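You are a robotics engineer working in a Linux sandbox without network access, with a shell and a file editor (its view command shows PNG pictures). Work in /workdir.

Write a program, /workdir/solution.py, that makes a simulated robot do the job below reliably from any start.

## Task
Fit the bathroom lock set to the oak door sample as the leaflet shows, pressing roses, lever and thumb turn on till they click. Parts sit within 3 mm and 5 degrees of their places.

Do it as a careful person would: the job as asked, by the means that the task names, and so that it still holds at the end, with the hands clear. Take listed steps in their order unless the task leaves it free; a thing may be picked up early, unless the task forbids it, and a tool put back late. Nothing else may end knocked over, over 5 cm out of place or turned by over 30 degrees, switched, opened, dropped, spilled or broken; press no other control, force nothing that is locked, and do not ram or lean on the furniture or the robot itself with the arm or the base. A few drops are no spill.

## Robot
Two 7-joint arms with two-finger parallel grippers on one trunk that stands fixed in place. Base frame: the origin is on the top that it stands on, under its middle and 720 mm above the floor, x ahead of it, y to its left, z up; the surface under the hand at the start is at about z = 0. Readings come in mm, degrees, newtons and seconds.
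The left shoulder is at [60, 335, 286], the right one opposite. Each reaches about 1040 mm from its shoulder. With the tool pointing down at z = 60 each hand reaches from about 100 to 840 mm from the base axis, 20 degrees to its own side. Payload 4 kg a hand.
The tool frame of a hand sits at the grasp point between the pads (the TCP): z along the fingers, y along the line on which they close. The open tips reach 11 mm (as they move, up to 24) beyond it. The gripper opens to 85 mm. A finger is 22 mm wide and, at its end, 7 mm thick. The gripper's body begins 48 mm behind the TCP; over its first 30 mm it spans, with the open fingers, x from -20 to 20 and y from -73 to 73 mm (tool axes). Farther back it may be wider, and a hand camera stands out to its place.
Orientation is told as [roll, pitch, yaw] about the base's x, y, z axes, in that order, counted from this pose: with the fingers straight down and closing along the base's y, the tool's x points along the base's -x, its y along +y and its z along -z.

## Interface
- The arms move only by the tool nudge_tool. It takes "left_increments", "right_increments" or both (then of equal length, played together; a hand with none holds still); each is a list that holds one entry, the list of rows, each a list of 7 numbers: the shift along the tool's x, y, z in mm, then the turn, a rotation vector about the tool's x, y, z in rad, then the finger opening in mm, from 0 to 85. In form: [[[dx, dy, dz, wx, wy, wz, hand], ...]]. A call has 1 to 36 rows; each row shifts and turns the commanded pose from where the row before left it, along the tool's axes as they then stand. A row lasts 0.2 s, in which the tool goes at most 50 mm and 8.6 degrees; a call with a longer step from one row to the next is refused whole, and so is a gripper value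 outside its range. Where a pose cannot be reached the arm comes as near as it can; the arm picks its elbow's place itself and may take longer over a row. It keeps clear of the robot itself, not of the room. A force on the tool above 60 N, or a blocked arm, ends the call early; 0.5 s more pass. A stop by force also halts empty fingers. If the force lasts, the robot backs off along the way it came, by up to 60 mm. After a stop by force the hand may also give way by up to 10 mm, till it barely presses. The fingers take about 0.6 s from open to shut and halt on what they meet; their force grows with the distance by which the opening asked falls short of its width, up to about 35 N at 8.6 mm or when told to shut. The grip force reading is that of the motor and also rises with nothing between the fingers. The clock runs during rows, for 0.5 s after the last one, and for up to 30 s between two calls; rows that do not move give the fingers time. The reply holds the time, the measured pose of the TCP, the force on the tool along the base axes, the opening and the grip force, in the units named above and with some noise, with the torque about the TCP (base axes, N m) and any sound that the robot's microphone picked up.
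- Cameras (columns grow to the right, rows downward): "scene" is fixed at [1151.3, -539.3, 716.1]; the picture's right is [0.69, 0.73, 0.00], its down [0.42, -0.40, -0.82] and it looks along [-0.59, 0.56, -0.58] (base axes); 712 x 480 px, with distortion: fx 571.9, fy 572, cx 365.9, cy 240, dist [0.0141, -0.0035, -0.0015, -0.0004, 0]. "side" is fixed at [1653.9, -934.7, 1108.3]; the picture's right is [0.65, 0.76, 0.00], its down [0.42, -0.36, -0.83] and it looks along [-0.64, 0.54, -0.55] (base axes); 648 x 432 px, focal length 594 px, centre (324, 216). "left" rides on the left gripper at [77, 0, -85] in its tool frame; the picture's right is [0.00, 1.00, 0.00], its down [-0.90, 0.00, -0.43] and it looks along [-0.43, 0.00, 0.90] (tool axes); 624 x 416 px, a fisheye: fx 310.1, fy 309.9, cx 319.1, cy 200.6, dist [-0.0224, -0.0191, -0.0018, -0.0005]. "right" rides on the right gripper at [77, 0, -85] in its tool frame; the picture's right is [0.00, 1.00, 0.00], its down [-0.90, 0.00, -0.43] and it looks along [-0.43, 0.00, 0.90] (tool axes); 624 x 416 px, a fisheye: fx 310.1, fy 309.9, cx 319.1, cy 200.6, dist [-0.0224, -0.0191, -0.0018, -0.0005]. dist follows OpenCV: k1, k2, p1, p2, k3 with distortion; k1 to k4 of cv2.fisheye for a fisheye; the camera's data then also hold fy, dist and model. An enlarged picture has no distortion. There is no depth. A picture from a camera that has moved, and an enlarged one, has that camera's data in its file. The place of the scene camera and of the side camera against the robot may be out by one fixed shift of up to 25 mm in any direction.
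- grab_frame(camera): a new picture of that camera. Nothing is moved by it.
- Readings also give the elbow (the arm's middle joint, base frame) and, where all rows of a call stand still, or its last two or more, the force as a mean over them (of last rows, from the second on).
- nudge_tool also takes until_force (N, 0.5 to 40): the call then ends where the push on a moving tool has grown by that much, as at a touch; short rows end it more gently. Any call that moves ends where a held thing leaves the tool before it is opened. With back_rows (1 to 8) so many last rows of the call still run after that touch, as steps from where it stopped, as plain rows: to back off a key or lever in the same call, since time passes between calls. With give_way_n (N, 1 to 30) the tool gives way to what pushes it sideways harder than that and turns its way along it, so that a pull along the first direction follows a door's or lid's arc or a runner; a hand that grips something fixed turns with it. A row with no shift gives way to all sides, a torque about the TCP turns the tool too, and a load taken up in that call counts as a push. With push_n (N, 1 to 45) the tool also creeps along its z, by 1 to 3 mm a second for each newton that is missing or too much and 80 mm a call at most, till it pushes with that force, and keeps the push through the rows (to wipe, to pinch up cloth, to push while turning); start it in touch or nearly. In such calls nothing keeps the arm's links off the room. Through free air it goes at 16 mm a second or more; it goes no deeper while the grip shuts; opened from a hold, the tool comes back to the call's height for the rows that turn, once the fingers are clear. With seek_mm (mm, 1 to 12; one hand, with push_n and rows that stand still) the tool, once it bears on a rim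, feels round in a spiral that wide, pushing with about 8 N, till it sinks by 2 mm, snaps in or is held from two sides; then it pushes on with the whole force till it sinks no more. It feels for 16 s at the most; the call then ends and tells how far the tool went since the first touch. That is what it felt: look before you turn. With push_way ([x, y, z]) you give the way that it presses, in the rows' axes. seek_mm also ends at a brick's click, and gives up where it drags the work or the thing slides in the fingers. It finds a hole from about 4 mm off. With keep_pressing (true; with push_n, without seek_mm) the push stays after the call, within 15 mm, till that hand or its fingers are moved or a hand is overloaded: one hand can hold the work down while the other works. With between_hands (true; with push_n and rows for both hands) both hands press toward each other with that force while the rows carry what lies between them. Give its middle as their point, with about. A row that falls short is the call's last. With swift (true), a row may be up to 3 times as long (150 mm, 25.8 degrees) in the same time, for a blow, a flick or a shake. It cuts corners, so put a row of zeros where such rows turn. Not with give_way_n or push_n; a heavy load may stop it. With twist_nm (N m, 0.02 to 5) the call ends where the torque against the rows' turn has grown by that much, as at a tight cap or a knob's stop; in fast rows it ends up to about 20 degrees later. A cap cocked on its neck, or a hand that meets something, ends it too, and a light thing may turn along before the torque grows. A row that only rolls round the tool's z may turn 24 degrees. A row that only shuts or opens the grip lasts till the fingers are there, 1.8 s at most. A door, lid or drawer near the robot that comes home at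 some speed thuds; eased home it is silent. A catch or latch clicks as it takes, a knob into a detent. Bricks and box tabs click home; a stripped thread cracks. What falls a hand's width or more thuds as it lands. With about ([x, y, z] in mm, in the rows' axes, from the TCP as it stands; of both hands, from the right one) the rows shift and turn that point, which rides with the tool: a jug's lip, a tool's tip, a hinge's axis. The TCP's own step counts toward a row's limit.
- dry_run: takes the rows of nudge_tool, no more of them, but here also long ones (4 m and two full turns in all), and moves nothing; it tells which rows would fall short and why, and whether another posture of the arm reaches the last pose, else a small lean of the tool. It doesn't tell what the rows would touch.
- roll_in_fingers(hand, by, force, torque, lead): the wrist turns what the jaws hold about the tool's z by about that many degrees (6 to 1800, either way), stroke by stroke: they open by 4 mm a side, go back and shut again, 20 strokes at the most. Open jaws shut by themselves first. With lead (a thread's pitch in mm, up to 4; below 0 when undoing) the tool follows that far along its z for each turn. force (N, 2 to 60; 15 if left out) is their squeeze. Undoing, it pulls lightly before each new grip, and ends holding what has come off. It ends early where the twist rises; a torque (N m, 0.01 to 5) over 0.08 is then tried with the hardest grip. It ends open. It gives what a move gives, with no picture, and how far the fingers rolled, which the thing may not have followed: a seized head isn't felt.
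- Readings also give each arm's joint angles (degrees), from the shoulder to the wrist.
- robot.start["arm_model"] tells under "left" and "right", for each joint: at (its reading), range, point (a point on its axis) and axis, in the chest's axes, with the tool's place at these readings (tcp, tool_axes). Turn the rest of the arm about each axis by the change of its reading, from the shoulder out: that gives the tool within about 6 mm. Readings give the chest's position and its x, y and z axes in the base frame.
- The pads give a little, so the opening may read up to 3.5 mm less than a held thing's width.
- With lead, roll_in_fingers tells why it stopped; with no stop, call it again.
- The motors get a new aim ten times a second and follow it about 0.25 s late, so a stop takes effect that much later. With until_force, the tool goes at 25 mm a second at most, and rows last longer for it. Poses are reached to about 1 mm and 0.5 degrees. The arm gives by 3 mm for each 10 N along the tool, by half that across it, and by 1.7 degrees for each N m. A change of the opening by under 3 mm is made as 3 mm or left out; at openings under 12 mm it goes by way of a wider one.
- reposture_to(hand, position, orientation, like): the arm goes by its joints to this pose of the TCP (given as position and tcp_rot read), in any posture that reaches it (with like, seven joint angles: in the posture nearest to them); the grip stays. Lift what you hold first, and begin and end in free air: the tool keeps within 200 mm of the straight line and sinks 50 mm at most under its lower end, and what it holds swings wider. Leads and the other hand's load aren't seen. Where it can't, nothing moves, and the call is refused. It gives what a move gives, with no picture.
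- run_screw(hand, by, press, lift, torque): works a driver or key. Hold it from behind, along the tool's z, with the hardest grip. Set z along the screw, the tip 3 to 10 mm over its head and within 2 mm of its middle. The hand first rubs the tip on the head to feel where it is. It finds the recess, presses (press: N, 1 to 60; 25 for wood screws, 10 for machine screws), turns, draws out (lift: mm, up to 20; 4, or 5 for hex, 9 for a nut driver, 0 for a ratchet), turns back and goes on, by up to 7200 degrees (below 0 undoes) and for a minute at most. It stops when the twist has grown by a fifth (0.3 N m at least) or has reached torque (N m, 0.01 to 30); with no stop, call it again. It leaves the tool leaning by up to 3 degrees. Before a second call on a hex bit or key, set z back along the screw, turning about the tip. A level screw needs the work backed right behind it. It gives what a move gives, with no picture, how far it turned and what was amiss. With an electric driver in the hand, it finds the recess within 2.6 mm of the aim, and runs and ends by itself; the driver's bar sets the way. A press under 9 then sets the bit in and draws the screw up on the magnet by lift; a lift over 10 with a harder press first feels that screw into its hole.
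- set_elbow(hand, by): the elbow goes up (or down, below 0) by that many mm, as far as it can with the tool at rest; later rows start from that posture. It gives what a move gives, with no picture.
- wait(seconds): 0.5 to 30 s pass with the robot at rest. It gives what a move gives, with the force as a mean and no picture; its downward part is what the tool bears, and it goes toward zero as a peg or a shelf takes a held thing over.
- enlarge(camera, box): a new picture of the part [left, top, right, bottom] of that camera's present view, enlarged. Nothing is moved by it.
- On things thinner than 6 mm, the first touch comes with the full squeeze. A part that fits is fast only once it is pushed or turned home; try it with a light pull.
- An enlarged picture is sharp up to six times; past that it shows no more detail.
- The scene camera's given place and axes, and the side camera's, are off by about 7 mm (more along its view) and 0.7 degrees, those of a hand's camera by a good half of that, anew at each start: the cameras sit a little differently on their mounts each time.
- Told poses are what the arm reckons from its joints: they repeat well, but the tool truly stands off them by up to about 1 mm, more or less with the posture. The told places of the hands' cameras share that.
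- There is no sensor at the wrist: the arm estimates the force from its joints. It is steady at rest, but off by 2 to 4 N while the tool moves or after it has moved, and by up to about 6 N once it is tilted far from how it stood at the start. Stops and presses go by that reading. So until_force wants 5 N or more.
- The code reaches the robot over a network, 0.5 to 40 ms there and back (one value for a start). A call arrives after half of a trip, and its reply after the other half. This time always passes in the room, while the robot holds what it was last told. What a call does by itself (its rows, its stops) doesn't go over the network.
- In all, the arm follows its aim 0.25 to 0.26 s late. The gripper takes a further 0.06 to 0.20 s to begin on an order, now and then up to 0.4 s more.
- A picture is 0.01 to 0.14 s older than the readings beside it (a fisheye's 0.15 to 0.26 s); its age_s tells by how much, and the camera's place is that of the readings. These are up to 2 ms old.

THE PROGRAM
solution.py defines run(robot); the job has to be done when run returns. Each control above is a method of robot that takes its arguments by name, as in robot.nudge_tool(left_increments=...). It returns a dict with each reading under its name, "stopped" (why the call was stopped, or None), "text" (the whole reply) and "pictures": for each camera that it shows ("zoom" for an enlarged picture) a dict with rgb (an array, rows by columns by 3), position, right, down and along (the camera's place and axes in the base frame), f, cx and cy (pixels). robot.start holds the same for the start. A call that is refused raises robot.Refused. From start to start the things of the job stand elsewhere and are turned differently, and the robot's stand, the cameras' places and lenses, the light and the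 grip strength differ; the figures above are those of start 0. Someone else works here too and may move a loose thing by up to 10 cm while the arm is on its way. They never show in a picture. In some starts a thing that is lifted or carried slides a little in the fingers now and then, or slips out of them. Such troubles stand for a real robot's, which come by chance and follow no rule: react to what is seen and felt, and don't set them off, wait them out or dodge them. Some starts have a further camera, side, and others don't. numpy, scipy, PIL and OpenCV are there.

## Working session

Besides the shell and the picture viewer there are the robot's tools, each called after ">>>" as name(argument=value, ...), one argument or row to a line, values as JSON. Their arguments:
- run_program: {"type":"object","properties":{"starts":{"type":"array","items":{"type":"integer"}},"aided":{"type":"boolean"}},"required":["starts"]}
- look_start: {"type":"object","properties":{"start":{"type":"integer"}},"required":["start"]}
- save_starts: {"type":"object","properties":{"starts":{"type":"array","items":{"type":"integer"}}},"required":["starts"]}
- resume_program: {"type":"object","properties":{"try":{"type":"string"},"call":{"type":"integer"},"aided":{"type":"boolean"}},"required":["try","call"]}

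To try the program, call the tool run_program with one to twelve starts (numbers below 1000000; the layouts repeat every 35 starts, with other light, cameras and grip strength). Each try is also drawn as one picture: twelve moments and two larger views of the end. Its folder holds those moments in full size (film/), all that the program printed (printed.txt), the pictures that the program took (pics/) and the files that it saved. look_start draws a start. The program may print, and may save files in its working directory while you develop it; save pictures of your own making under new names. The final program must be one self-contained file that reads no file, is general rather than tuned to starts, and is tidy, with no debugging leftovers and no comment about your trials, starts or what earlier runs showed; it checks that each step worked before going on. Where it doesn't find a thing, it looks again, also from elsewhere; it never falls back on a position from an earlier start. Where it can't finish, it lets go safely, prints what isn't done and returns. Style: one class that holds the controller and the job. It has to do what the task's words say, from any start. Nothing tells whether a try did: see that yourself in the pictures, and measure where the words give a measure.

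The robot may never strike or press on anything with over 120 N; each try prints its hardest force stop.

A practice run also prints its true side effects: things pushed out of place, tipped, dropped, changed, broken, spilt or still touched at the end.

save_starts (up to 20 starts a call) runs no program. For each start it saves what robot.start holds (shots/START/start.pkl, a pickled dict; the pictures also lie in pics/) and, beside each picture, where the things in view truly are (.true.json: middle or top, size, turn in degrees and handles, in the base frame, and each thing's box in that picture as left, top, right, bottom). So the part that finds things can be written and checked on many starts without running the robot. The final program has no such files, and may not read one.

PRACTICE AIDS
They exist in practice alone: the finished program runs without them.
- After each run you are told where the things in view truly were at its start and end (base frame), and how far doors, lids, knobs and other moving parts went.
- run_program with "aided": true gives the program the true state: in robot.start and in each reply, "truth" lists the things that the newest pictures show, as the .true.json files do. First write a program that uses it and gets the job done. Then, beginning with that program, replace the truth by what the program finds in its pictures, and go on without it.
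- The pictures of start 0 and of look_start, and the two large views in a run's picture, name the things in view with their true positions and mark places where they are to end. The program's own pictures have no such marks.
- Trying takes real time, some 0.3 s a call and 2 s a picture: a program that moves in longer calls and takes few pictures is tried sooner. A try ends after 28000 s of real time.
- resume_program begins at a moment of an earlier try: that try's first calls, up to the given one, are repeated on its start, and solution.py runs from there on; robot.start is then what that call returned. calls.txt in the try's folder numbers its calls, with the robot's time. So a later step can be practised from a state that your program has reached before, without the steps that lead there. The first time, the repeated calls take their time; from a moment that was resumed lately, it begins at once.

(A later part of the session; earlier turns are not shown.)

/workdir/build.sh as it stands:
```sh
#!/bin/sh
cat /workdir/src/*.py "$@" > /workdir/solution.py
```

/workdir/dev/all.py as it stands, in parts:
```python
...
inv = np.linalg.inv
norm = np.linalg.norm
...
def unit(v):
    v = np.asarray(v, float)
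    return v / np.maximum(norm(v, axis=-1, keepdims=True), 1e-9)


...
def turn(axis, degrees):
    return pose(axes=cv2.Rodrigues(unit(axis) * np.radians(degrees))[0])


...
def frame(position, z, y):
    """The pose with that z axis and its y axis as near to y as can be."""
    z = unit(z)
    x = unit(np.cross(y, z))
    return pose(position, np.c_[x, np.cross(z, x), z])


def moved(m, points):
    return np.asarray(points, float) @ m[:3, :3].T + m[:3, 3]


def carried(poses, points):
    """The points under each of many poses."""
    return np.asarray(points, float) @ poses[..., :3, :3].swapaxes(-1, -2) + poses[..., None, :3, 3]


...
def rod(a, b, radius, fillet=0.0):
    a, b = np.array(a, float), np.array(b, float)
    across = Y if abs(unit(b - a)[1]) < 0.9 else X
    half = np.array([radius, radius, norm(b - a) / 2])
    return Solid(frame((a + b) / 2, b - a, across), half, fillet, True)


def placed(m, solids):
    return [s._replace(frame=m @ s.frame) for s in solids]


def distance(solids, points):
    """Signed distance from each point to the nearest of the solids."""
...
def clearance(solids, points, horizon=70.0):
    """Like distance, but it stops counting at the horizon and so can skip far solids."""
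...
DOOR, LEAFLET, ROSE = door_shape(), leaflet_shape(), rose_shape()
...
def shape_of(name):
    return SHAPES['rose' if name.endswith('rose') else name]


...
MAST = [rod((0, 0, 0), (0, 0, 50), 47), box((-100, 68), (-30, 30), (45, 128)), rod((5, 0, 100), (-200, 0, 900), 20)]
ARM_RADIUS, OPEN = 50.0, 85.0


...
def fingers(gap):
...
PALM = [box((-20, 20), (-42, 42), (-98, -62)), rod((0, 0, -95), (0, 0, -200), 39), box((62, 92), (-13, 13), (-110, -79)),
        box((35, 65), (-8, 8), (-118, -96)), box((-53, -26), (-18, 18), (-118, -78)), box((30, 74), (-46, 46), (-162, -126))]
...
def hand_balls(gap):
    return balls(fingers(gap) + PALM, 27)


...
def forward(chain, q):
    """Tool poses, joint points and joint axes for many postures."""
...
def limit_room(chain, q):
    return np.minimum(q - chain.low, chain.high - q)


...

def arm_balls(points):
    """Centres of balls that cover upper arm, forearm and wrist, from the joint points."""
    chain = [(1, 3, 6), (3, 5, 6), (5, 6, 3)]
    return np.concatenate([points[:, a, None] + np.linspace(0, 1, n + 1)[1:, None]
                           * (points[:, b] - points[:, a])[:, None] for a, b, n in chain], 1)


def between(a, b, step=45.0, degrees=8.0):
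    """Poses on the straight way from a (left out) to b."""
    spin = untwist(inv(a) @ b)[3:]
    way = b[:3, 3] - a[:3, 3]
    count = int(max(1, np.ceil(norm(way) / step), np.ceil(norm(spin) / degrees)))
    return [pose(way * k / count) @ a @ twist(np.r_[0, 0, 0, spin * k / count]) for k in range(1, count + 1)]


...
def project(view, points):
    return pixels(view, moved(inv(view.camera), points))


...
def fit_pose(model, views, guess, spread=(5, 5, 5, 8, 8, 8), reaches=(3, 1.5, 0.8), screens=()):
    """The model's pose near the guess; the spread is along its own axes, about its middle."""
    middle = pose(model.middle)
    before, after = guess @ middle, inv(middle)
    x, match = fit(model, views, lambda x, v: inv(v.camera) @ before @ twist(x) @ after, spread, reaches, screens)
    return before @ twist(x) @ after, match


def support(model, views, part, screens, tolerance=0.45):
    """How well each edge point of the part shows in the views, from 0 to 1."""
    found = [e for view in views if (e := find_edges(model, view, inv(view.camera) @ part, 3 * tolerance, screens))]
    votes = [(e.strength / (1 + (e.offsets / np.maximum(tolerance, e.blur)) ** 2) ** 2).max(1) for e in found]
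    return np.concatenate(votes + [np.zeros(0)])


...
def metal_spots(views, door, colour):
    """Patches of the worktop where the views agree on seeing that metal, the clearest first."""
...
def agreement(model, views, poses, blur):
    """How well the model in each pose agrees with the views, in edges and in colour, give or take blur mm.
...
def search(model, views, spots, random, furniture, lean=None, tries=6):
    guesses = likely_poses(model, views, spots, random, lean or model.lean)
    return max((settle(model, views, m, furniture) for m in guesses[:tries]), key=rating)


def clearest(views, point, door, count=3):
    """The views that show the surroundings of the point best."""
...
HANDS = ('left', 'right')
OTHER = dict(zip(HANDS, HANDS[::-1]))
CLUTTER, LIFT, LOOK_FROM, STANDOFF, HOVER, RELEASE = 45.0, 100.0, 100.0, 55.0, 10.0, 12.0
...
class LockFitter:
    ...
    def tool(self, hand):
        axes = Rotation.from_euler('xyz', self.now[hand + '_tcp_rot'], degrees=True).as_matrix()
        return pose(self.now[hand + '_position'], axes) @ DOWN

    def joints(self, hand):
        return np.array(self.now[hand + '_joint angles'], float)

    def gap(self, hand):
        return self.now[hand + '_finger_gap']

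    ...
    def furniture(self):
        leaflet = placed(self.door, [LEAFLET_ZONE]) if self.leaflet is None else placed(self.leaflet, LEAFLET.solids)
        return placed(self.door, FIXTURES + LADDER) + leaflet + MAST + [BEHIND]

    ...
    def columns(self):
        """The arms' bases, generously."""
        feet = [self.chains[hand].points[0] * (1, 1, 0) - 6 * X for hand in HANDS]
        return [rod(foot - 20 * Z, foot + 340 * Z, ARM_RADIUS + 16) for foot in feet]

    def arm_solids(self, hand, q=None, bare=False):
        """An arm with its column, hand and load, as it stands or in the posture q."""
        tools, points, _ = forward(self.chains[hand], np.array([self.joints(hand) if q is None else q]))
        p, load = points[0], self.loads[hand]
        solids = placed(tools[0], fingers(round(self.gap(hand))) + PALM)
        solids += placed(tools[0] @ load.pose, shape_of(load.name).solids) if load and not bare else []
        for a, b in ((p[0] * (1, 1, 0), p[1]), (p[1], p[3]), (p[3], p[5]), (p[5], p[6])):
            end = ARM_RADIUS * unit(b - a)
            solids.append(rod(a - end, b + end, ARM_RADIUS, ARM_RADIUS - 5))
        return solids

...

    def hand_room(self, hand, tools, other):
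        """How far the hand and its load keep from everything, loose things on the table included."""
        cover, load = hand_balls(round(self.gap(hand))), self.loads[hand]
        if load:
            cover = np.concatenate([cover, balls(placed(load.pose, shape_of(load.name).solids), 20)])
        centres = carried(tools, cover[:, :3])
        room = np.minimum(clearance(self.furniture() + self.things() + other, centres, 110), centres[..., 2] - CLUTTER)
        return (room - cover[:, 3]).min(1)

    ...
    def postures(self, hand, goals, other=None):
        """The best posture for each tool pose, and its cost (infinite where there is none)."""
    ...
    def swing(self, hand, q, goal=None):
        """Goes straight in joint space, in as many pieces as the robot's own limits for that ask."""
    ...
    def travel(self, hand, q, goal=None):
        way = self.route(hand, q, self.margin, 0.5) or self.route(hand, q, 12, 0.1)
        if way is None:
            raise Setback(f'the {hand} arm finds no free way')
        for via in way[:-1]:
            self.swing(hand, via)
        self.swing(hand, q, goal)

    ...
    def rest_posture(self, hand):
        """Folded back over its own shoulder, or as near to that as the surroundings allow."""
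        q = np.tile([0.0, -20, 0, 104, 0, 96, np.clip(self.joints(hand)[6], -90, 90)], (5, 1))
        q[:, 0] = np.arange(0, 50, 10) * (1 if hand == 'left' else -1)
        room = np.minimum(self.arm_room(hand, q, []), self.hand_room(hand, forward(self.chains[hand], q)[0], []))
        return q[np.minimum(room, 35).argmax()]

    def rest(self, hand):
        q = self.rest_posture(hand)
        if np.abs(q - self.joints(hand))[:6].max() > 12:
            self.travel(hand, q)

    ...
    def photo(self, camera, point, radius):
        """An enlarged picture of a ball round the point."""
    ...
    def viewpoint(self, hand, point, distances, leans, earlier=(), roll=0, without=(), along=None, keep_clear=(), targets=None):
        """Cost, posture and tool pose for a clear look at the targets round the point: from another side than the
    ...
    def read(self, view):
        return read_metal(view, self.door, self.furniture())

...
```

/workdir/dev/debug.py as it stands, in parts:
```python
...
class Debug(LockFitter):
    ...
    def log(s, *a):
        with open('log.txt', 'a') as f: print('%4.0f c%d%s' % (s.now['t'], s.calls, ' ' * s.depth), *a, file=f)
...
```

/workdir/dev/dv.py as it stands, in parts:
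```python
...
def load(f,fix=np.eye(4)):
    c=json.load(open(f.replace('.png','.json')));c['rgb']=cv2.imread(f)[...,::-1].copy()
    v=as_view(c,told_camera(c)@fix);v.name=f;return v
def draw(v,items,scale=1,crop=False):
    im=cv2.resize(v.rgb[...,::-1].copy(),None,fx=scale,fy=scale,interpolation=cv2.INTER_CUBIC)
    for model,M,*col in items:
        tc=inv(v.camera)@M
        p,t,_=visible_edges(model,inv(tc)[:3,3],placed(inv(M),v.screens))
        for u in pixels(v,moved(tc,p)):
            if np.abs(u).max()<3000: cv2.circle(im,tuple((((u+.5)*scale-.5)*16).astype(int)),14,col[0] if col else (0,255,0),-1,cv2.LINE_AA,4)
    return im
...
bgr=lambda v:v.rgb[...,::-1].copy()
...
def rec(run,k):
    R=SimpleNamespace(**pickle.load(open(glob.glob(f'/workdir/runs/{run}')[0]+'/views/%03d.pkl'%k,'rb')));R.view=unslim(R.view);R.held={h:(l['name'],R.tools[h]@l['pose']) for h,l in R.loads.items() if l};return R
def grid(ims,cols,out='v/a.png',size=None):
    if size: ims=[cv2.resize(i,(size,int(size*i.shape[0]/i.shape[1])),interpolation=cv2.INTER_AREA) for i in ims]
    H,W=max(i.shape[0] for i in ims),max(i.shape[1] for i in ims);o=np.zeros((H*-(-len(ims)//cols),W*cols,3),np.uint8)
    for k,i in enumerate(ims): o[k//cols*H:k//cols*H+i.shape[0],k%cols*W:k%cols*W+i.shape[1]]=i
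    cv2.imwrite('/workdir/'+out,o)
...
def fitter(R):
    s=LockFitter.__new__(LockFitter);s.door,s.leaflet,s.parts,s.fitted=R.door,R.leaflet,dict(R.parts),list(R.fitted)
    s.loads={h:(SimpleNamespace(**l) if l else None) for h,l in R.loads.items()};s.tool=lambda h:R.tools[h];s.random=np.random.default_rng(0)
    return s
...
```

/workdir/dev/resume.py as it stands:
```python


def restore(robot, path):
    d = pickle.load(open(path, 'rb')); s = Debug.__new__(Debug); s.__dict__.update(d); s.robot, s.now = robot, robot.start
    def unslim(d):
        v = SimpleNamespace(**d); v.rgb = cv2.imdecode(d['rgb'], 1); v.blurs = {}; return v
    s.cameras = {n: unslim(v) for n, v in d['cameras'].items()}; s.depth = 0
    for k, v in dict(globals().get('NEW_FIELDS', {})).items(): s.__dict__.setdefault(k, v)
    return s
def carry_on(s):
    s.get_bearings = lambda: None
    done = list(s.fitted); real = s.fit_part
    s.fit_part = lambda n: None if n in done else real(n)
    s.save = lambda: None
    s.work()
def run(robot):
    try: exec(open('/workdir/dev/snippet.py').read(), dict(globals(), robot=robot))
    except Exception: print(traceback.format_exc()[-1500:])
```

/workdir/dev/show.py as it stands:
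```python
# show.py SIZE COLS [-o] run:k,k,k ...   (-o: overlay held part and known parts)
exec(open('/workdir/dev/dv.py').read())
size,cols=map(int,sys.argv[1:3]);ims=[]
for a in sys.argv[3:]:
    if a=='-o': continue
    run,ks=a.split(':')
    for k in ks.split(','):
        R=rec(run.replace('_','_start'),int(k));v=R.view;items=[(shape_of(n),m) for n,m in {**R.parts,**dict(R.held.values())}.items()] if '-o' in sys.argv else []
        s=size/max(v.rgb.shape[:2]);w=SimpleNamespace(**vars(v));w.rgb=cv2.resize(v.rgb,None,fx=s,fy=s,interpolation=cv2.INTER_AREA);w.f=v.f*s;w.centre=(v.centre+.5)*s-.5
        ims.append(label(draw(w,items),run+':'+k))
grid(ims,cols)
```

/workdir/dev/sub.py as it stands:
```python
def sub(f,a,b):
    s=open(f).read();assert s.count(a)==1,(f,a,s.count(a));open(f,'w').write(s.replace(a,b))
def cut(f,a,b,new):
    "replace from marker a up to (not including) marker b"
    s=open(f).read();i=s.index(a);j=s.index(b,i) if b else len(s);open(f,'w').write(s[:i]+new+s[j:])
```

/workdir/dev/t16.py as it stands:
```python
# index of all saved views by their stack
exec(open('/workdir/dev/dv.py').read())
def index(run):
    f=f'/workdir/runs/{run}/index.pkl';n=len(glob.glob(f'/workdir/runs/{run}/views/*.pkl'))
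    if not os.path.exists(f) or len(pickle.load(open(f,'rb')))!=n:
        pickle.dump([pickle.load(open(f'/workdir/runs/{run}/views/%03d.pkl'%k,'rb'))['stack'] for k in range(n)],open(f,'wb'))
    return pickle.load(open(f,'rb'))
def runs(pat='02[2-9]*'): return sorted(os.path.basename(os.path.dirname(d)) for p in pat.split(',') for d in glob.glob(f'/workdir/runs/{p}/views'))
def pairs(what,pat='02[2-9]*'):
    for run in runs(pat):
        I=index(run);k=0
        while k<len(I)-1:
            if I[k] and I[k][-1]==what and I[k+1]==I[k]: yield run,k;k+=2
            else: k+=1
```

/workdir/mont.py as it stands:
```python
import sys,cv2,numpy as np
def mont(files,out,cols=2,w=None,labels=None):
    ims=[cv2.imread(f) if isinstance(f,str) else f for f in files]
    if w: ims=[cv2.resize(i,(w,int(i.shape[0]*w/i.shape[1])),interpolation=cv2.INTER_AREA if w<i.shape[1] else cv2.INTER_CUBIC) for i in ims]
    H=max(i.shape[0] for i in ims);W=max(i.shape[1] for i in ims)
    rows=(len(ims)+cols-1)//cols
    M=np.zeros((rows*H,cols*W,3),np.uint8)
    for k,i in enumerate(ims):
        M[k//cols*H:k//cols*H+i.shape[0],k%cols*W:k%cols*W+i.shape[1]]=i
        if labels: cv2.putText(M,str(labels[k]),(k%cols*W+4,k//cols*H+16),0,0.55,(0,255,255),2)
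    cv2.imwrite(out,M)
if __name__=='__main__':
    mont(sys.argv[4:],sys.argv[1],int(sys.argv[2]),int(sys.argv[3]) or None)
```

View /workdir/v/a.png

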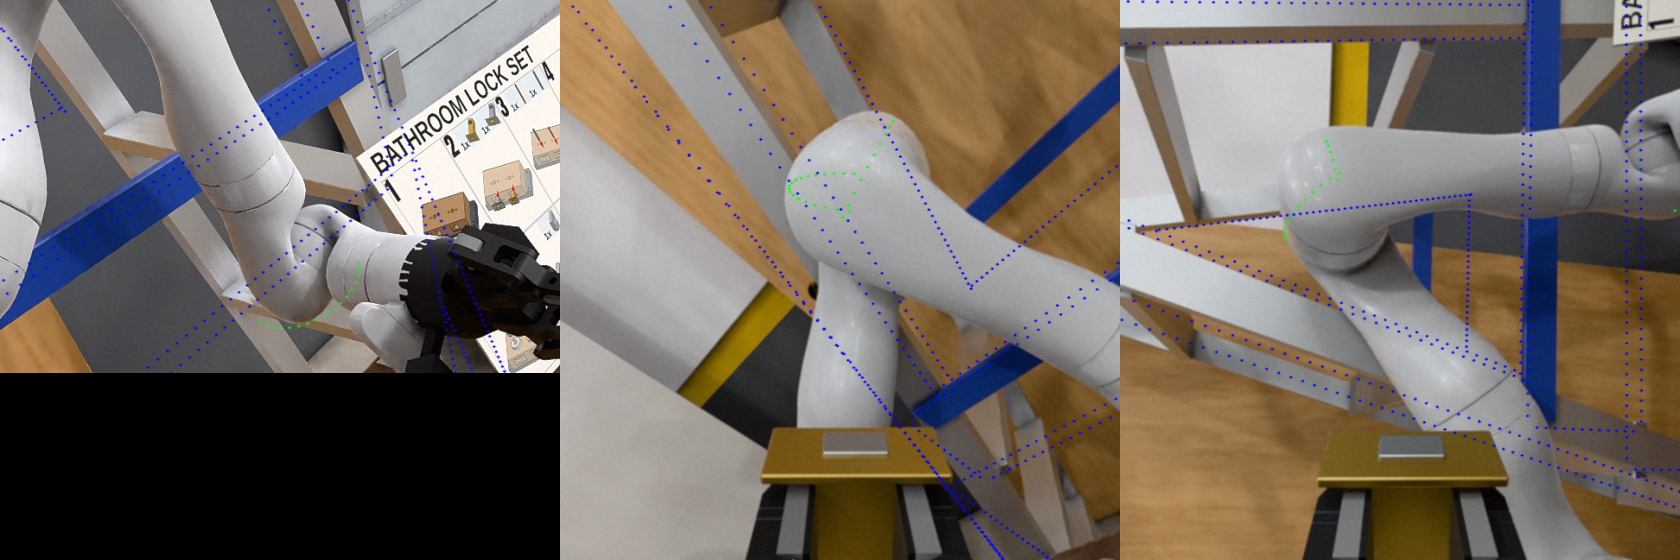

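```bash
cd /workdir && export OMP_NUM_THREADS=1 && cat > dev/t21.py <<'EOF'
exec(open('/workdir/dev/dv.py').read())
S=pickle.load(open('runs/024_start11/state131.pkl','rb'))
def cover(ch,q):
    _,p,a=forward(ch,np.array([q]));p,a=p[0],a[0];out=[]
    for joint,mid,side,r0,r1,off in ((1,0,1,47,47,38),(1,2,-1,47,47,38),(3,2,1,47,47,38),(3,4,-1,47,38,38),(5,4,1,37,37,28),(5,6,-1,37,37,28)):
        for t in np.linspace(0,1,5): out.append(np.r_[p[joint]+t*(p[mid]-p[joint])+side*off*a[joint]*max(0,1-t/.8),r0+t*(r1-r0),side])
    return out
def over(v,balls,k=1):
    im=cv2.resize(bgr(v),None,fx=k,fy=k,interpolation=cv2.INTER_CUBIC)
    for b in balls:
        c=b[:3];f=frame(c,c-v.camera[:3,3],Z+.1*X);ang=np.linspace(0,6.3,40)
        if moved(inv(v.camera),c)[2]<80: continue
        uv=project(v,moved(f,np.c_[np.cos(ang),np.sin(ang),0*ang]*b[3]))*k
        cv2.polylines(im,[np.int32(uv*8)],True,(0,200,0) if b[4]>0 else (0,0,255),1,cv2.LINE_AA,3)
    return im
if __name__=='__main__':
  ims=[]
  for k in (29,30,31):
    R=rec('027_start11',k);ims.append(over(R.view,cover(S['chains']['left'],[-6.,53.2,-7.4,112.4,-79.4,100.2,-82.9])))
  grid(ims,3,size=560)
EOF
python3 dev/t21.py
```

```text
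(no output)
```

View /workdir/v/a.png

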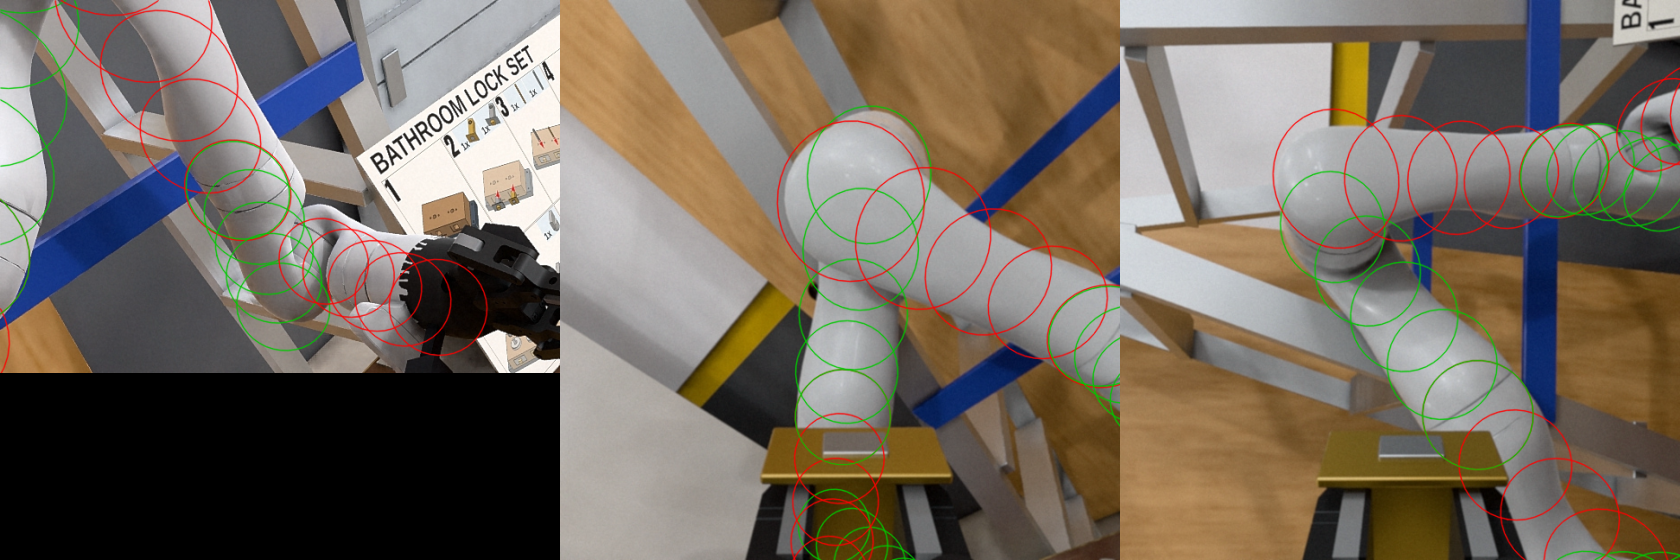

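```bash
cd /workdir && export OMP_NUM_THREADS=1 && cat > dev/snippet.py <<'EOF'
s=restore(robot,'/workdir/runs/024_start11/state59.pkl')
s.rest('right');s.rest('left')
s.swing('right',np.array([0,10,0,95,0,70,0.]))
_,p,a=forward(s.chains['right'],s.joints('right')[None]);p,a=p[0],a[0]
print(s.joints('right'))
out=[]
for j,sight in ((1,unit(np.array([-.75,-.65,-.1]))),(1,unit(np.array([-1,-.25,-.2]))),(5,unit(np.array([-.8,-.6,0]))),(5,unit(np.array([-1,-.3,-.5]))),(5,unit(np.array([.05,-1,-.1])))):
    mount=s.mounts['left']@s.fixes['left'];eye=p[j]-(430 if j==1 else 330)*sight
    tools=np.array([frame(eye,sight,Z)@turn(Z,r)@turn(X,-11)@inv(mount) for r in range(0,360,30)])
    q,c=s.postures('left',tools);c[s.hand_room('left',tools,s.arm_solids('right'))<40]=np.inf
    if np.isfinite(c.min()):
        try: s.travel('left',q[c.argmin()],tools[c.argmin()]);s.photo('left',p[j],220 if j==1 else 170)
        except Setback as e: print(e)
    else: print('no',j)
EOF
```

```text
(no output)
```

>>> resume_program(
  try="024_start11",
  call=59,
  aided=true,
)

```text
start 11: the program ran to its end; ended at 117 s after 7 calls; force stops 0; side effects: none; picture: runs/028_start11/film.png
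truly, at the start (base frame, mm): tubular latch middle [434.0, -48.0, 11.0], turned 153.0 degrees; thick spindle middle [155.0, 115.0, 46.0], turned 0.0 degrees; tubular bolt middle [426.0, 217.0, 10.0], turned 62.0 degrees; thin spindle middle [155.0, 50.0, 42.0], turned 0.0 degrees; door rose middle [608.0, 32.0, 9.0], turned 106.0 degrees; door rose middle [674.0, -93.0, 9.0], turned 143.0 degrees; lever handle middle [812.0, 133.0, 24.0], turned 87.0 degrees; thumb turn middle [856.0, 17.0, 10.0], turned 45.0 degrees; step ladder middle [480.0, 650.0, 175.0], turned 90.0 degrees; lock set leaflet middle [814.0, 303.0, 133.0], turned -3.0 degrees
truly, at the end (base frame, mm): tubular latch middle [434.0, -48.0, 11.0], turned 153.0 degrees; thick spindle middle [155.0, 115.0, 46.0], turned 0.0 degrees; tubular bolt middle [426.0, 217.0, 10.0], turned 62.0 degrees; thin spindle middle [155.0, 50.0, 42.0], turned 0.0 degrees; door rose middle [608.0, 32.0, 9.0], turned 106.0 degrees; door rose middle [674.0, -93.0, 9.0], turned 143.0 degrees; lever handle middle [812.0, 133.0, 24.0], turned 87.0 degrees; thumb turn middle [856.0, 17.0, 10.0], turned 45.0 degrees
[-1.3 10.3 -1.5 94.6  0.4 70.4 -0.4]
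no 1
no 5
no 5
```

```bash
cd /workdir && export OMP_NUM_THREADS=1 && cat > /tmp/t.py <<'EOF'
__name__='x'
exec(open('/workdir/dev/t21.py').read())
ims=[]
for f in sorted(glob.glob('runs/028_start11/views/*.pkl')):
    R=rec('028_start11',int(f[-7:-4]));ims.append(over(R.view,cover(S['chains']['right'],[-1.3,10.3,-1.5,94.6,0.4,70.4,-0.4])))
grid(ims,3,size=620)
EOF
python3 /tmp/t.py
```

```text
(no output)
```

View /workdir/v/a.png

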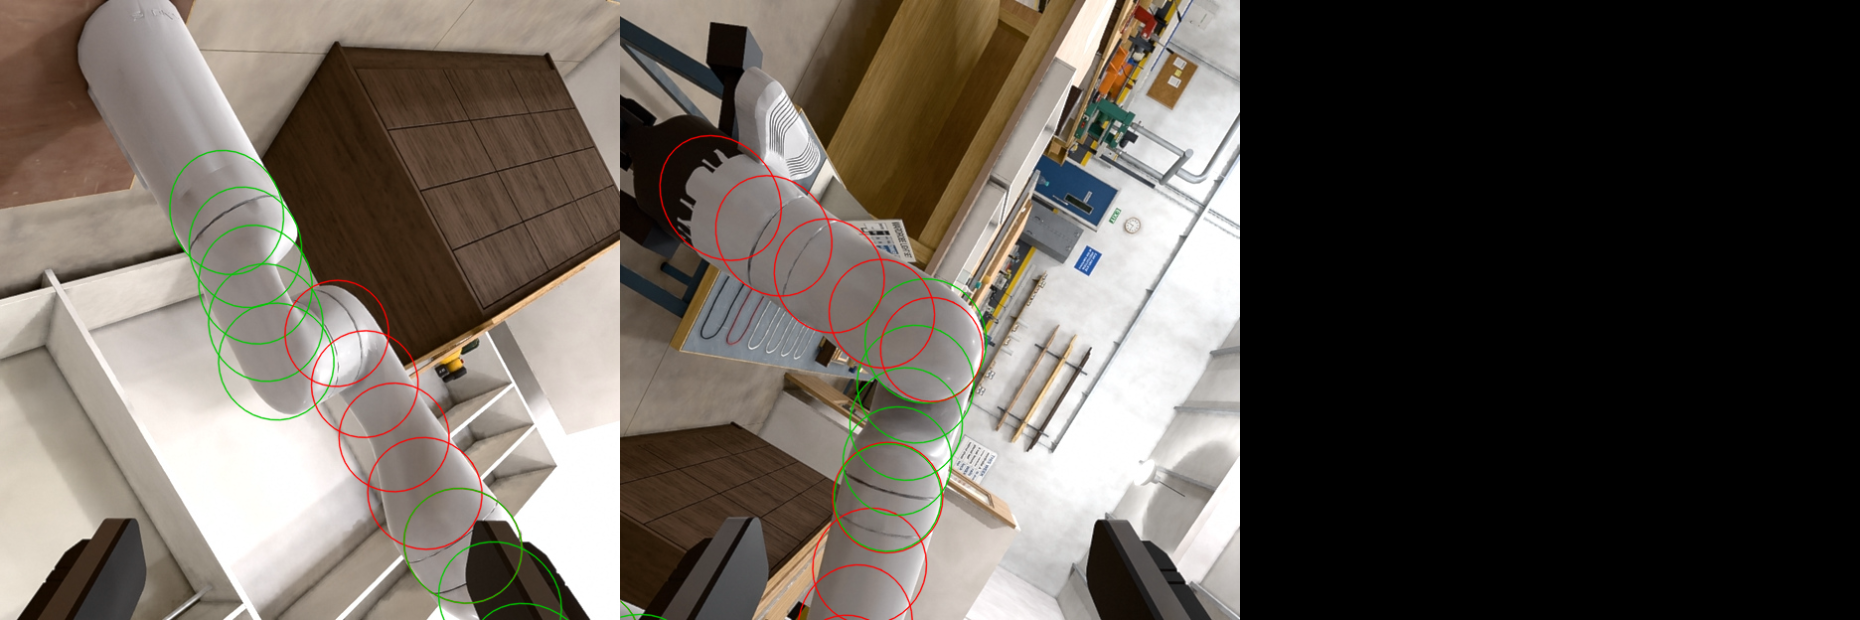

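```bash
cd /workdir && export OMP_NUM_THREADS=1 && cat > /tmp/e.py <<'EOF'
exec(open('/workdir/dev/sub.py').read())
f='/workdir/src/25_kin.py'
cut(f,'def arm_balls(points):','def between(','''def spine(points, axes):
    """The middle line of an arm from its foot to its wrist; at each bend the two links lie side by side."""
    nodes = [points[:, 0] * (1, 1, 0), points[:, 0]]
    for joint, offset in ((1, 34), (3, 38), (5, 26)):
        nodes += [points[:, joint] + k * offset * axes[:, joint] for k in (1, -1)] + [points[:, joint + 1]]
    return np.stack(nodes, 1)


def arm_balls(points, axes):
    """Centres and radii of balls that cover upper arm, forearm and wrist."""
    nodes = spine(points, axes)
    places = np.concatenate([link + np.arange(1, count + 1) / count for link, count in enumerate((5, 5, 2, 5, 3, 1, 3), 3)])
    weights = np.maximum(1 - np.abs(places[:, None] - np.arange(len(SPINE_RADII))), 0)
    return weights @ nodes, weights @ SPINE_RADII


''')
f='/workdir/src/20_models.py'
sub(f,"ARM_RADIUS, OPEN = 50.0, 85.0\n","SPINE_RADII = np.array([48.0] * 7 + [39.0] * 4)\nOPEN = 85.0\n")
f='/workdir/src/50_robot.py'
sub(f,"foot + 340 * Z, ARM_RADIUS + 16)","foot + 340 * Z, 66)")
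cut(f,"        tools, points, _ = forward(self.chains[hand], np.array([self.joints(hand) if q is None else q]))","    def hand_room(",'''        tools, points, axes = forward(self.chains[hand], np.array([self.joints(hand) if q is None else q]))
        nodes, load = spine(points, axes)[0], self.loads[hand]
        solids = placed(tools[0], fingers(round(self.gap(hand))) + PALM)
        solids += placed(tools[0] @ load.pose, shape_of(load.name).solids) if load and not bare else []
        for link in (0, 1, 3, 4, 6, 7, 9):
            a, b, radius = nodes[link], nodes[link + 1], SPINE_RADII[link]
            solids.append(rod(a - radius * unit(b - a), b + radius * unit(b - a), radius, radius - 5))
        return solids

    def arm_room(self, hand, q, other):
        """How far the links keep from the surroundings, the other arm and their own hand."""
        tools, points, axes = forward(self.chains[hand], q)
        centres, radii = arm_balls(points, axes)
        room = np.minimum(clearance(self.furniture() + other, centres, 130), centres[..., 2] - CLUTTER) - radii
        column = points[:, 1, None] * np.c_[np.ones((5, 2)), np.linspace(0.2, 1, 5)]
        own = np.concatenate([column, centres[:, :8]], 1)
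        palm = carried(tools, [(0, 0, -30), (30, 0, -110), (0, 0, -190), (0, 0, -300)])
        return np.minimum(room.min(1), norm(own[:, :, None] - palm[:, None], axis=3).min((1, 2)) - 125)

''')
EOF
python3 /tmp/e.py; grep -n ARM_RADIUS src/*.py dev/*.py | grep -v all.py | head; cat dev/fake.py; cat > dev/t22.py <<'EOF'
exec(open('/workdir/dev/dv.py').read())
import re
def mkf(run):
    S=pickle.load(open(sorted(glob.glob(f'/workdir/runs/{run}/state*.pkl'))[0],'rb'));s=LockFitter.__new__(LockFitter);s.__dict__.update(S);s.loads={h:None for h in HANDS}
    s.now={h+'_finger_gap':40 for h in HANDS};return s
s=mkf('024_start11');print(s.arm_room('left',np.array([[-6.,53.2,-7.4,112.4,-79.4,100.2,-82.9],[-6.9,56.1,-7.4,113.2,-83.,100.4,-82.9]]),[]))
for f in sorted(glob.glob('/workdir/runs/02[34]_start*/log.txt')):
    run=f.split('/')[-2]
    for l in open(f):
        if 'REFUSED' in l and '[' in l:
            s=mkf(run);hand=l.split('moved ')[1].split()[0];a,b,o=[np.array(x.split(),float) for x in re.findall(r'\[([^\]]*)\]',l)]
            way=np.linspace(a,b,21);tools,p,ax=forward(s.chains[hand],way);c,r=arm_balls(p,ax);other=s.arm_solids(OTHER[hand],o)
            hb=hand_balls(40);hc=carried(tools,hb[:,:3])
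            tr=tools[:,:3,3]
            own=np.concatenate([p[:,1,None]*np.c_[np.ones((5,2)),np.linspace(.2,1,5)],c[:,:8]],1);palm=carried(tools,[(0,0,-30),(30,0,-110),(0,0,-190),(0,0,-300)])
            print(run,l.split()[1],hand,'armarm %.0f handarm %.0f self %.0f mast %.0f sink %.0f stray %.0f lim %.0f maxd %.0f'%((distance(other,c)-r).min(),(distance(other,hc)-hb[:,3]).min(),norm(own[:,:,None]-palm[:,None],axis=3).min()-125,min((distance(MAST,c)-r).min(),(distance(MAST,hc)-hb[:,3]).min()),min(tr[[0,-1],2])-tr[:,2].min(),norm(tr-np.linspace(tr[0],tr[-1],21),axis=1).max(),limit_room(s.chains[hand],way).min(),np.abs(b-a).max()),b)
EOF
python3 dev/t22.py
```

```text
# kinematic stand-in for the robot: checks planning code without pictures
class Fake:
    class Refused(Exception): pass
    def __init__(s,st):
        s.start=pickle.load(open(f'/workdir/shots/{st%35}/start.pkl','rb'));s.r={k:v for k,v in s.start.items() if k!='pictures'}
        s.ch={h:arm_chain(s.start['arm_model'][h],s.start['chest position']) for h in HANDS};s.n=0;s.worst=1e9
    def put(s,h,q,M):
        s.r=dict(s.r);s.r[h+'_joint angles']=list(q);s.r[h+'_position']=M[:3,3].tolist();s.r[h+'_tcp_rot']=euler_angles(M@DOWN);s.r['stopped']=None;return s.r
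    def reposture_to(s,hand,position,orientation,like):
        M=pose(position,Rotation.from_euler('xyz',orientation,degrees=True).as_matrix())@DOWN
        dt=np.abs(np.array(like)-s.r[hand+'_joint angles']).max()/20+.8;s.n+=1
        r=s.put(hand,like,M);r['t']+=dt;return r
    def wait(s,seconds): s.r=dict(s.r,t=s.r['t']+seconds+.5);return s.r
    def nudge_tool(s,**k):
        h=[h for h in HANDS if h+'_increments' in k][0];rows=k[h+'_increments'][0];assert len(rows)<=36
        M=pose(s.r[h+'_position'],Rotation.from_euler('xyz',s.r[h+'_tcp_rot'],degrees=True).as_matrix())@DOWN;q=np.array([s.r[h+'_joint angles']])
        for r in rows:
            assert norm(r[:3])<=50 and norm(r[3:6])<=.15
            M=M@twist(np.r_[r[:3],np.degrees(r[3:6])]);q,ok=inverse(s.ch[h],M[None],q,4,False)
            if not ok[0]: print('   !! row out of reach',q)
        r=s.put(h,q[0],M);r[h+'_finger_gap']=rows[-1][6];r['t']+=.2*len(rows)+.5;return r
[-6.79 -6.7 ]
023_start1 c310 left armarm 400 handarm 330 self 248 mast 260 sink 3 stray 51 lim 29 maxd 64 [ 15.7  58.2  -4.6  52.8 -60.9  87.6 -78.5]
023_start1 c409 right armarm 383 handarm 322 self 148 mast 312 sink 0 stray 102 lim 24 maxd 65 [  6.8   7.5  -7.2 121.5 118.3 -37.9 -68.6]
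023_start1 c409 right armarm 399 handarm 464 self 197 mast 314 sink 0 stray 27 lim 46 maxd 32 [ 12.1  21.7  -2.8  98.9  86.   -7.4 -67.4]
023_start9 c389 left armarm 209 handarm 77 self 85 mast 237 sink 0 stray 71 lim 21 maxd 87 [  1.1  57.3 -10.7  92.1 -86.6  94.2   6. ]
023_start9 c390 left armarm 209 handarm 77 self 183 mast 265 sink 0 stray 29 lim 22 maxd 43 [  1.1  57.3 -10.7  92.1 -86.6  94.2   6. ]
023_start9 c391 left armarm 209 handarm 77 self 194 mast 268 sink 0 stray 9 lim 22 maxd 22 [  1.1  57.3 -10.7  92.1 -86.6  94.2   6. ]
024_start0 c257 right armarm 402 handarm 362 self 193 mast 311 sink 11 stray 73 lim 18 maxd 77 [  0.5  43.9  -5.3  96.4 -83.4  77.7 -59.6]
024_start0 c358 left armarm 266 handarm 215 self 172 mast 253 sink 0 stray 74 lim 32 maxd 59 [ 45.1  19.4  19.4 113.   95.6 -47.1  50. ]
024_start0 c375 right armarm 369 handarm 381 self 152 mast 297 sink 0 stray 69 lim 26 maxd 65 [34.4 23.2 10.7 95.4 57.4  6.6 45. ]
024_start0 c376 right armarm 369 handarm 380 self 184 mast 297 sink 0 stray 21 lim 38 maxd 33 [34.4 23.2 10.7 95.4 57.4  6.6 45. ]
024_start10 c261 left armarm -9 handarm 36 self 137 mast 71 sink 0 stray 20 lim 31 maxd 30 [ 78.9  30.9 -13.7 111.9  52.9  79.8  30.6]
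024_start11 c117 left armarm 377 handarm 253 self 160 mast 213 sink 1 stray 94 lim 22 maxd 58 [  4.   52.7 -11.2 114.  -95.7  94.8 -83.8]
024_start11 c118 left armarm 377 handarm 253 self 163 mast 226 sink 0 stray 27 lim 22 maxd 29 [  4.   52.7 -11.2 114.  -95.7  94.8 -83.8]
024_start11 c133 right armarm 289 handarm 344 self 165 mast 283 sink 0 stray 70 lim 31 maxd 184 [  40.2   43.5   10.9   78.7   -8.9   58.6 -117.5]
024_start11 c178 left armarm 5 handarm 60 self 138 mast 185 sink 0 stray 5 lim 28 maxd 18 [ 50.5  12.9 -16.5 117.2  22.8  71.1  19.4]
024_start11 c178 left armarm 5 handarm 63 self 151 mast 185 sink 0 stray 1 lim 28 maxd 9 [ 53.1   9.7 -17.6 111.7  27.9  80.   17.6]
024_start11 c378 left armarm 213 handarm 170 self 193 mast 257 sink 0 stray 83 lim 14 maxd 88 [ 28.6  20.3 -30.4 101.3  39.1  24.2  80.8]
024_start2 c516 left armarm -9 handarm 39 self 158 mast 165 sink 0 stray 17 lim 29 maxd 25 [ 63.7  20.9 -12.2 113.8  55.4  72.7  41.8]
024_start2 c516 left armarm 1 handarm 49 self 158 mast 241 sink 0 stray 4 lim 29 maxd 12 [ 51.4  15.4  -9.6 114.7  51.2  74.5  45.3]
024_start7 c527 left armarm 325 handarm 262 self 203 mast 253 sink 0 stray 92 lim 52 maxd 64 [ 34.2  34.3  12.1  93.2  95.4 -58.7  44.6]
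024_start7 c623 right armarm 488 handarm 503 self 169 mast 319 sink 3 stray 91 lim 34 maxd 72 [-15.4  29.7  -0.7 111.5 120.2 -67.3 -45.4]
024_start7 c623 right armarm 488 handarm 636 self 203 mast 319 sink 0 stray 28 lim 51 maxd 36 [ -6.2  37.4   0.4  93.7  86.7 -31.1 -58.5]
024_start7 c639 left armarm 326 handarm 280 self 211 mast 255 sink 15 stray 41 lim 53 maxd 60 [29.1 32.6  5.6 83.3 -3.4 64.2 67. ]
024_start8 c350 left armarm -0 handarm 47 self 134 mast 66 sink 0 stray 21 lim 27 maxd 32 [ 49.9   4.8 -14.6 109.1  30.3  90.2  30.8]
024_start8 c394 left armarm 290 handarm 195 self 166 mast 171 sink 0 stray 60 lim 23 maxd 56 [  11.4   65.3   -8.8  113.4 -104.7   94.1  -10.7]
024_start8 c395 left armarm 328 handarm 212 self 166 mast 214 sink 0 stray 16 lim 23 maxd 29 [  11.4   65.3   -8.8  113.4 -104.7   94.1  -10.7]
024_start8 c416 right armarm 216 handarm 238 self 160 mast 276 sink 1 stray 31 lim 28 maxd 136 [42.2 51.1 -2.6 50.   1.5 79.2 62.5]
```

```bash
cd /workdir && ls runs/024_start10/*.pkl && cat > dev/snippet.py <<'EOF'
s=restore(robot,'/workdir/runs/024_start10/state342.pkl')
for h in HANDS: print(h,s.joints(h),s.room(h,s.joints(h)[None]),s.rest_posture(h),s.tool(h)[:3,3])
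p=moved(s.parts['lever'],shape_of('lever').middle);print(p)
for h in HANDS:
    print(h,s.viewpoint(h,p,(230,280),(0,15,30,45),without=['lever'])[:2])
EOF
./build.sh dev/debug.py dev/resume.py
```

```text
runs/024_start10/state112.pkl
runs/024_start10/state138.pkl
runs/024_start10/state154.pkl
runs/024_start10/state189.pkl
runs/024_start10/state204.pkl
runs/024_start10/state237.pkl
runs/024_start10/state251.pkl
runs/024_start10/state257.pkl
runs/024_start10/state265.pkl
runs/024_start10/state298.pkl
runs/024_start10/state313.pkl
runs/024_start10/state319.pkl
runs/024_start10/state342.pkl
runs/024_start10/state54.pkl
runs/024_start10/state69.pkl
runs/024_start10/state96.pkl
```

>>> resume_program(
  try="024_start10",
  call=344,
  aided=true,
)

```text
start 10: the program ran to its end; ended at 667 s after 0 calls; force stops 0; side effects: none; picture: runs/029_start10/film.png
truly, at the start (base frame, mm): tubular latch middle [551.0, -64.0, 11.0], turned -75.0 degrees; thick spindle middle [155.0, 115.0, 46.0], turned 0.0 degrees; tubular bolt middle [298.0, 211.0, 10.0], turned 92.0 degrees; thin spindle middle [155.0, 50.0, 42.0], turned 0.0 degrees; door rose middle [653.0, -111.0, 9.0], turned 174.0 degrees; door rose middle [436.0, -36.0, 9.0], turned -46.0 degrees; lever handle middle [829.0, -92.0, 10.0], turned -78.0 degrees; thumb turn middle [739.0, 96.0, 24.0], turned 118.0 degrees; step ladder middle [480.0, 650.0, 175.0], turned 90.0 degrees
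truly, at the end (base frame, mm): tubular latch middle [435.0, 81.0, 44.0], turned 0.0 degrees; thick spindle middle [435.0, 107.0, 52.0], turned -90.0 degrees; tubular bolt middle [520.0, 86.0, 44.0], turned 0.0 degrees; thin spindle middle [520.0, 107.0, 48.0], turned 90.0 degrees; door rose middle [435.0, 107.0, 67.0], turned 180.0 degrees; door rose middle [520.0, 107.0, 66.0], turned 0.0 degrees; lever handle middle [829.0, -92.0, 10.0], turned -78.0 degrees; thumb turn middle [739.0, 96.0, 24.0], turned 118.0 degrees; step ladder middle [480.0, 650.0, 175.0], turned 90.0 degrees
left [  0.8 -20.1   0.3 104.    0.2  96.   35.9] [[57.2 43.5]] [  0.  -20.    0.  104.    0.   96.   35.9] [228.5 328.3 404.4]
right [ -1.  -20.   -0.9 104.    0.   96.  -89.8] [[58.  68.9]] [  0.  -20.    0.  104.    0.   96.  -89.8] [ 228.8 -328.4  404.6]
[777.9 372.6  17.6]
left (np.float64(inf), array([-27.3,  28.7, 162.5,   6. , 170.8,  96.7, 144.6]))
right (np.float64(inf), array([ -13.3,   32.2,  120.2,    6. , -174.1,   91.5,  107. ]))
```

```bash
cd /workdir && export OMP_NUM_THREADS=1 && head -4 runs/024_start10/log.txt | cut -c1-300; python3 dev/show.py 400 4 -o 024_10:0,9,10,11,12,13,14,15
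```

```text
  33 c16  calibrate right v1-4 0.48
  63 c31  calibrate left v5-8 0.55
  94 c54  survey  v10-16 thick s[-325.   65.   46.] thin sp[-325.    0.   42.] bolt[-182.  160.    9.] first r[ 174. -162.    8.] second [-44. -87.   8.] latch[  72. -114.   11.] lever[297. 323.  18.] thumb t[260.  46.  23.] ERR 1 1 2 2 2 1 467 2
  94 c54 get_bearings  v0-16 door [480.4  50.2  -0.5] -0.0 scene True leaflet True
```

View /workdir/v/a.png

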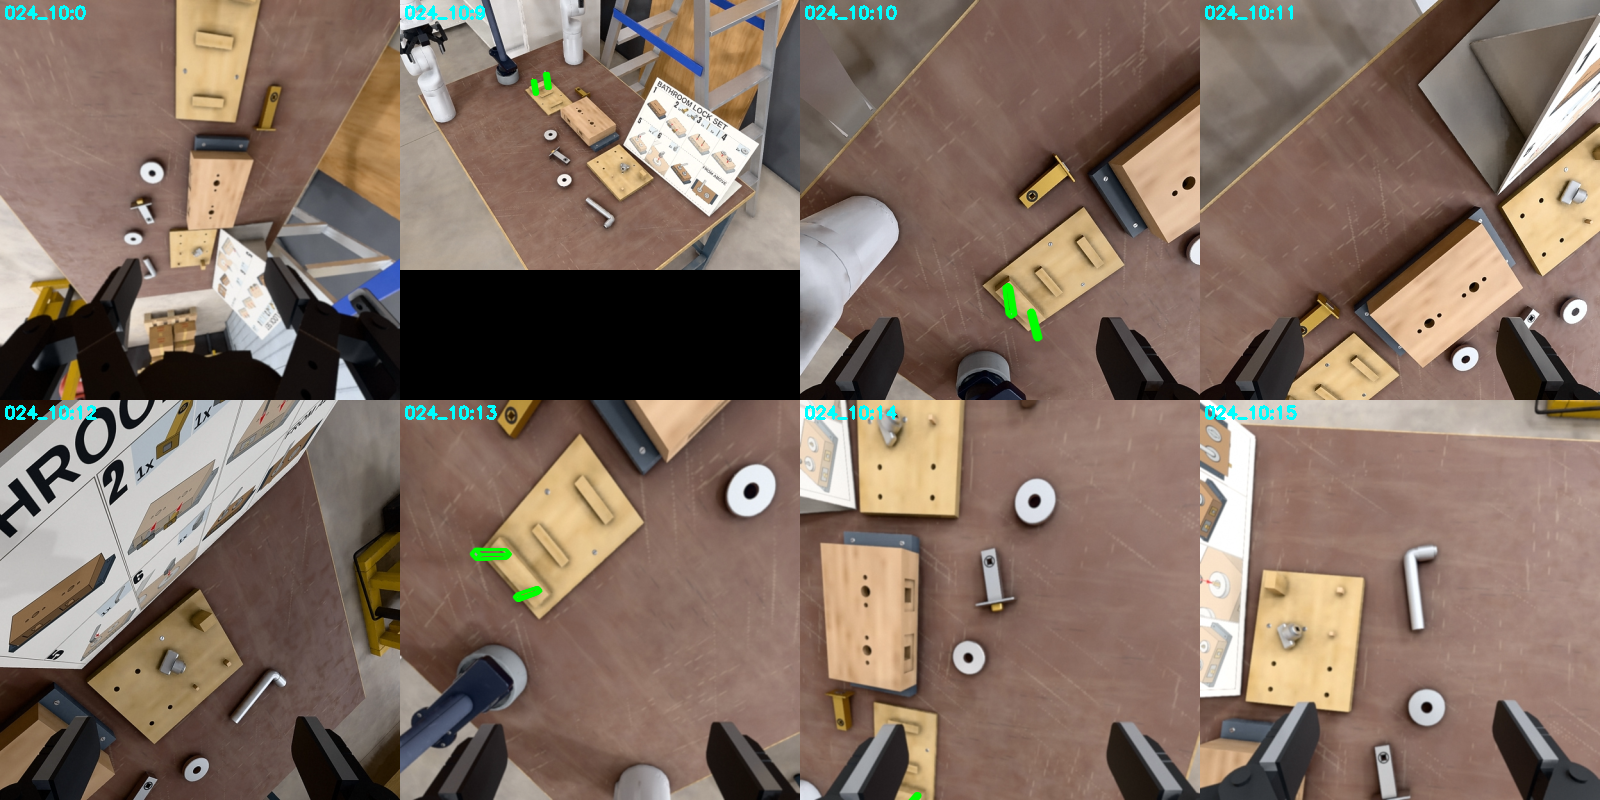

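```bash
cd /workdir && export OMP_NUM_THREADS=1 && cat > /tmp/t.py <<'EOF'
exec(open('/workdir/dev/t16.py').read())
Rs=[rec('024_start10',i) for i in range(10,17)];s=fitter(Rs[0]);print(inv(s.door)@s.leaflet)
views=[s.read(r.view) for r in Rs];model=shape_of('lever');ims=[]
for patch in metal_spots(views,s.door,'steel'):
    seen=clearest(views,patch.mean(0)+15*Z,s.door)
    if len(patch)>len(model.points)/18 and seen:
        sc,m=search(model,seen,patch,s.random,s.furniture(),180,4)
        print(len(patch),moved(inv(s.door),patch.mean(0)),[v.number for v in seen],sc,moved(inv(s.door)@m,model.middle),fit_pose(model,seen,m,screens=s.furniture())[1],agreement(model,seen,m[None],.8),[len(support(model,[v],m,s.furniture())) for v in seen])
        if moved(inv(s.door),patch.mean(0))[1]>200:
            for v in seen: ims+=[draw(v,[(model,m),(LEAFLET,s.leaflet,(255,0,0))]),np.dstack([v.metal['steel'],v.metal['steel'][...,:1]*0])]
grid(ims,4,size=420)
EOF
python3 /tmp/t.py
```

```text
[[  1.    -0.08   0.   364.23]
 [  0.08   1.     0.   232.56]
 [ -0.    -0.     1.    -0.28]
 [  0.     0.     0.     1.  ]]
504 [ 356.08 -129.      0.45] [15, 12, 16] 0.6524558542624403 [ 350.2  -141.56   13.34] 0.3566390996686796 [0.95] [356, 299, 507]
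387 [ 173.99 -160.01    0.46] [15, 14, 12] 0.23153053048606367 [ 162.74 -160.24   61.94] 0.1350634819613813 [0.33] [356, 282, 401]
338 [-43.25 -87.19   0.48] [13, 14, 11] 0.22989118253536758 [ -40.79 -101.77   72.04] 0.1334959243424779 [0.33] [398, 163, 410]
330 [  74.57 -114.37    0.47] [14, 15, 16] 0.44105084863306887 [  52.51 -115.71   17.61] 0.3449823613849349 [0.53] [252, 120, 282]
130 [260.46  47.9    0.46] [12, 15, 11] 0.22247591753365875 [262.23  73.36  61.82] 0.13519213361635554 [0.31] [144, 233, 148]
105 [288.37 327.03   0.47] [12] 0.6872808408689576 [291.57 325.19  22.43] 0.8983778876313279 [0.48] [45]
```

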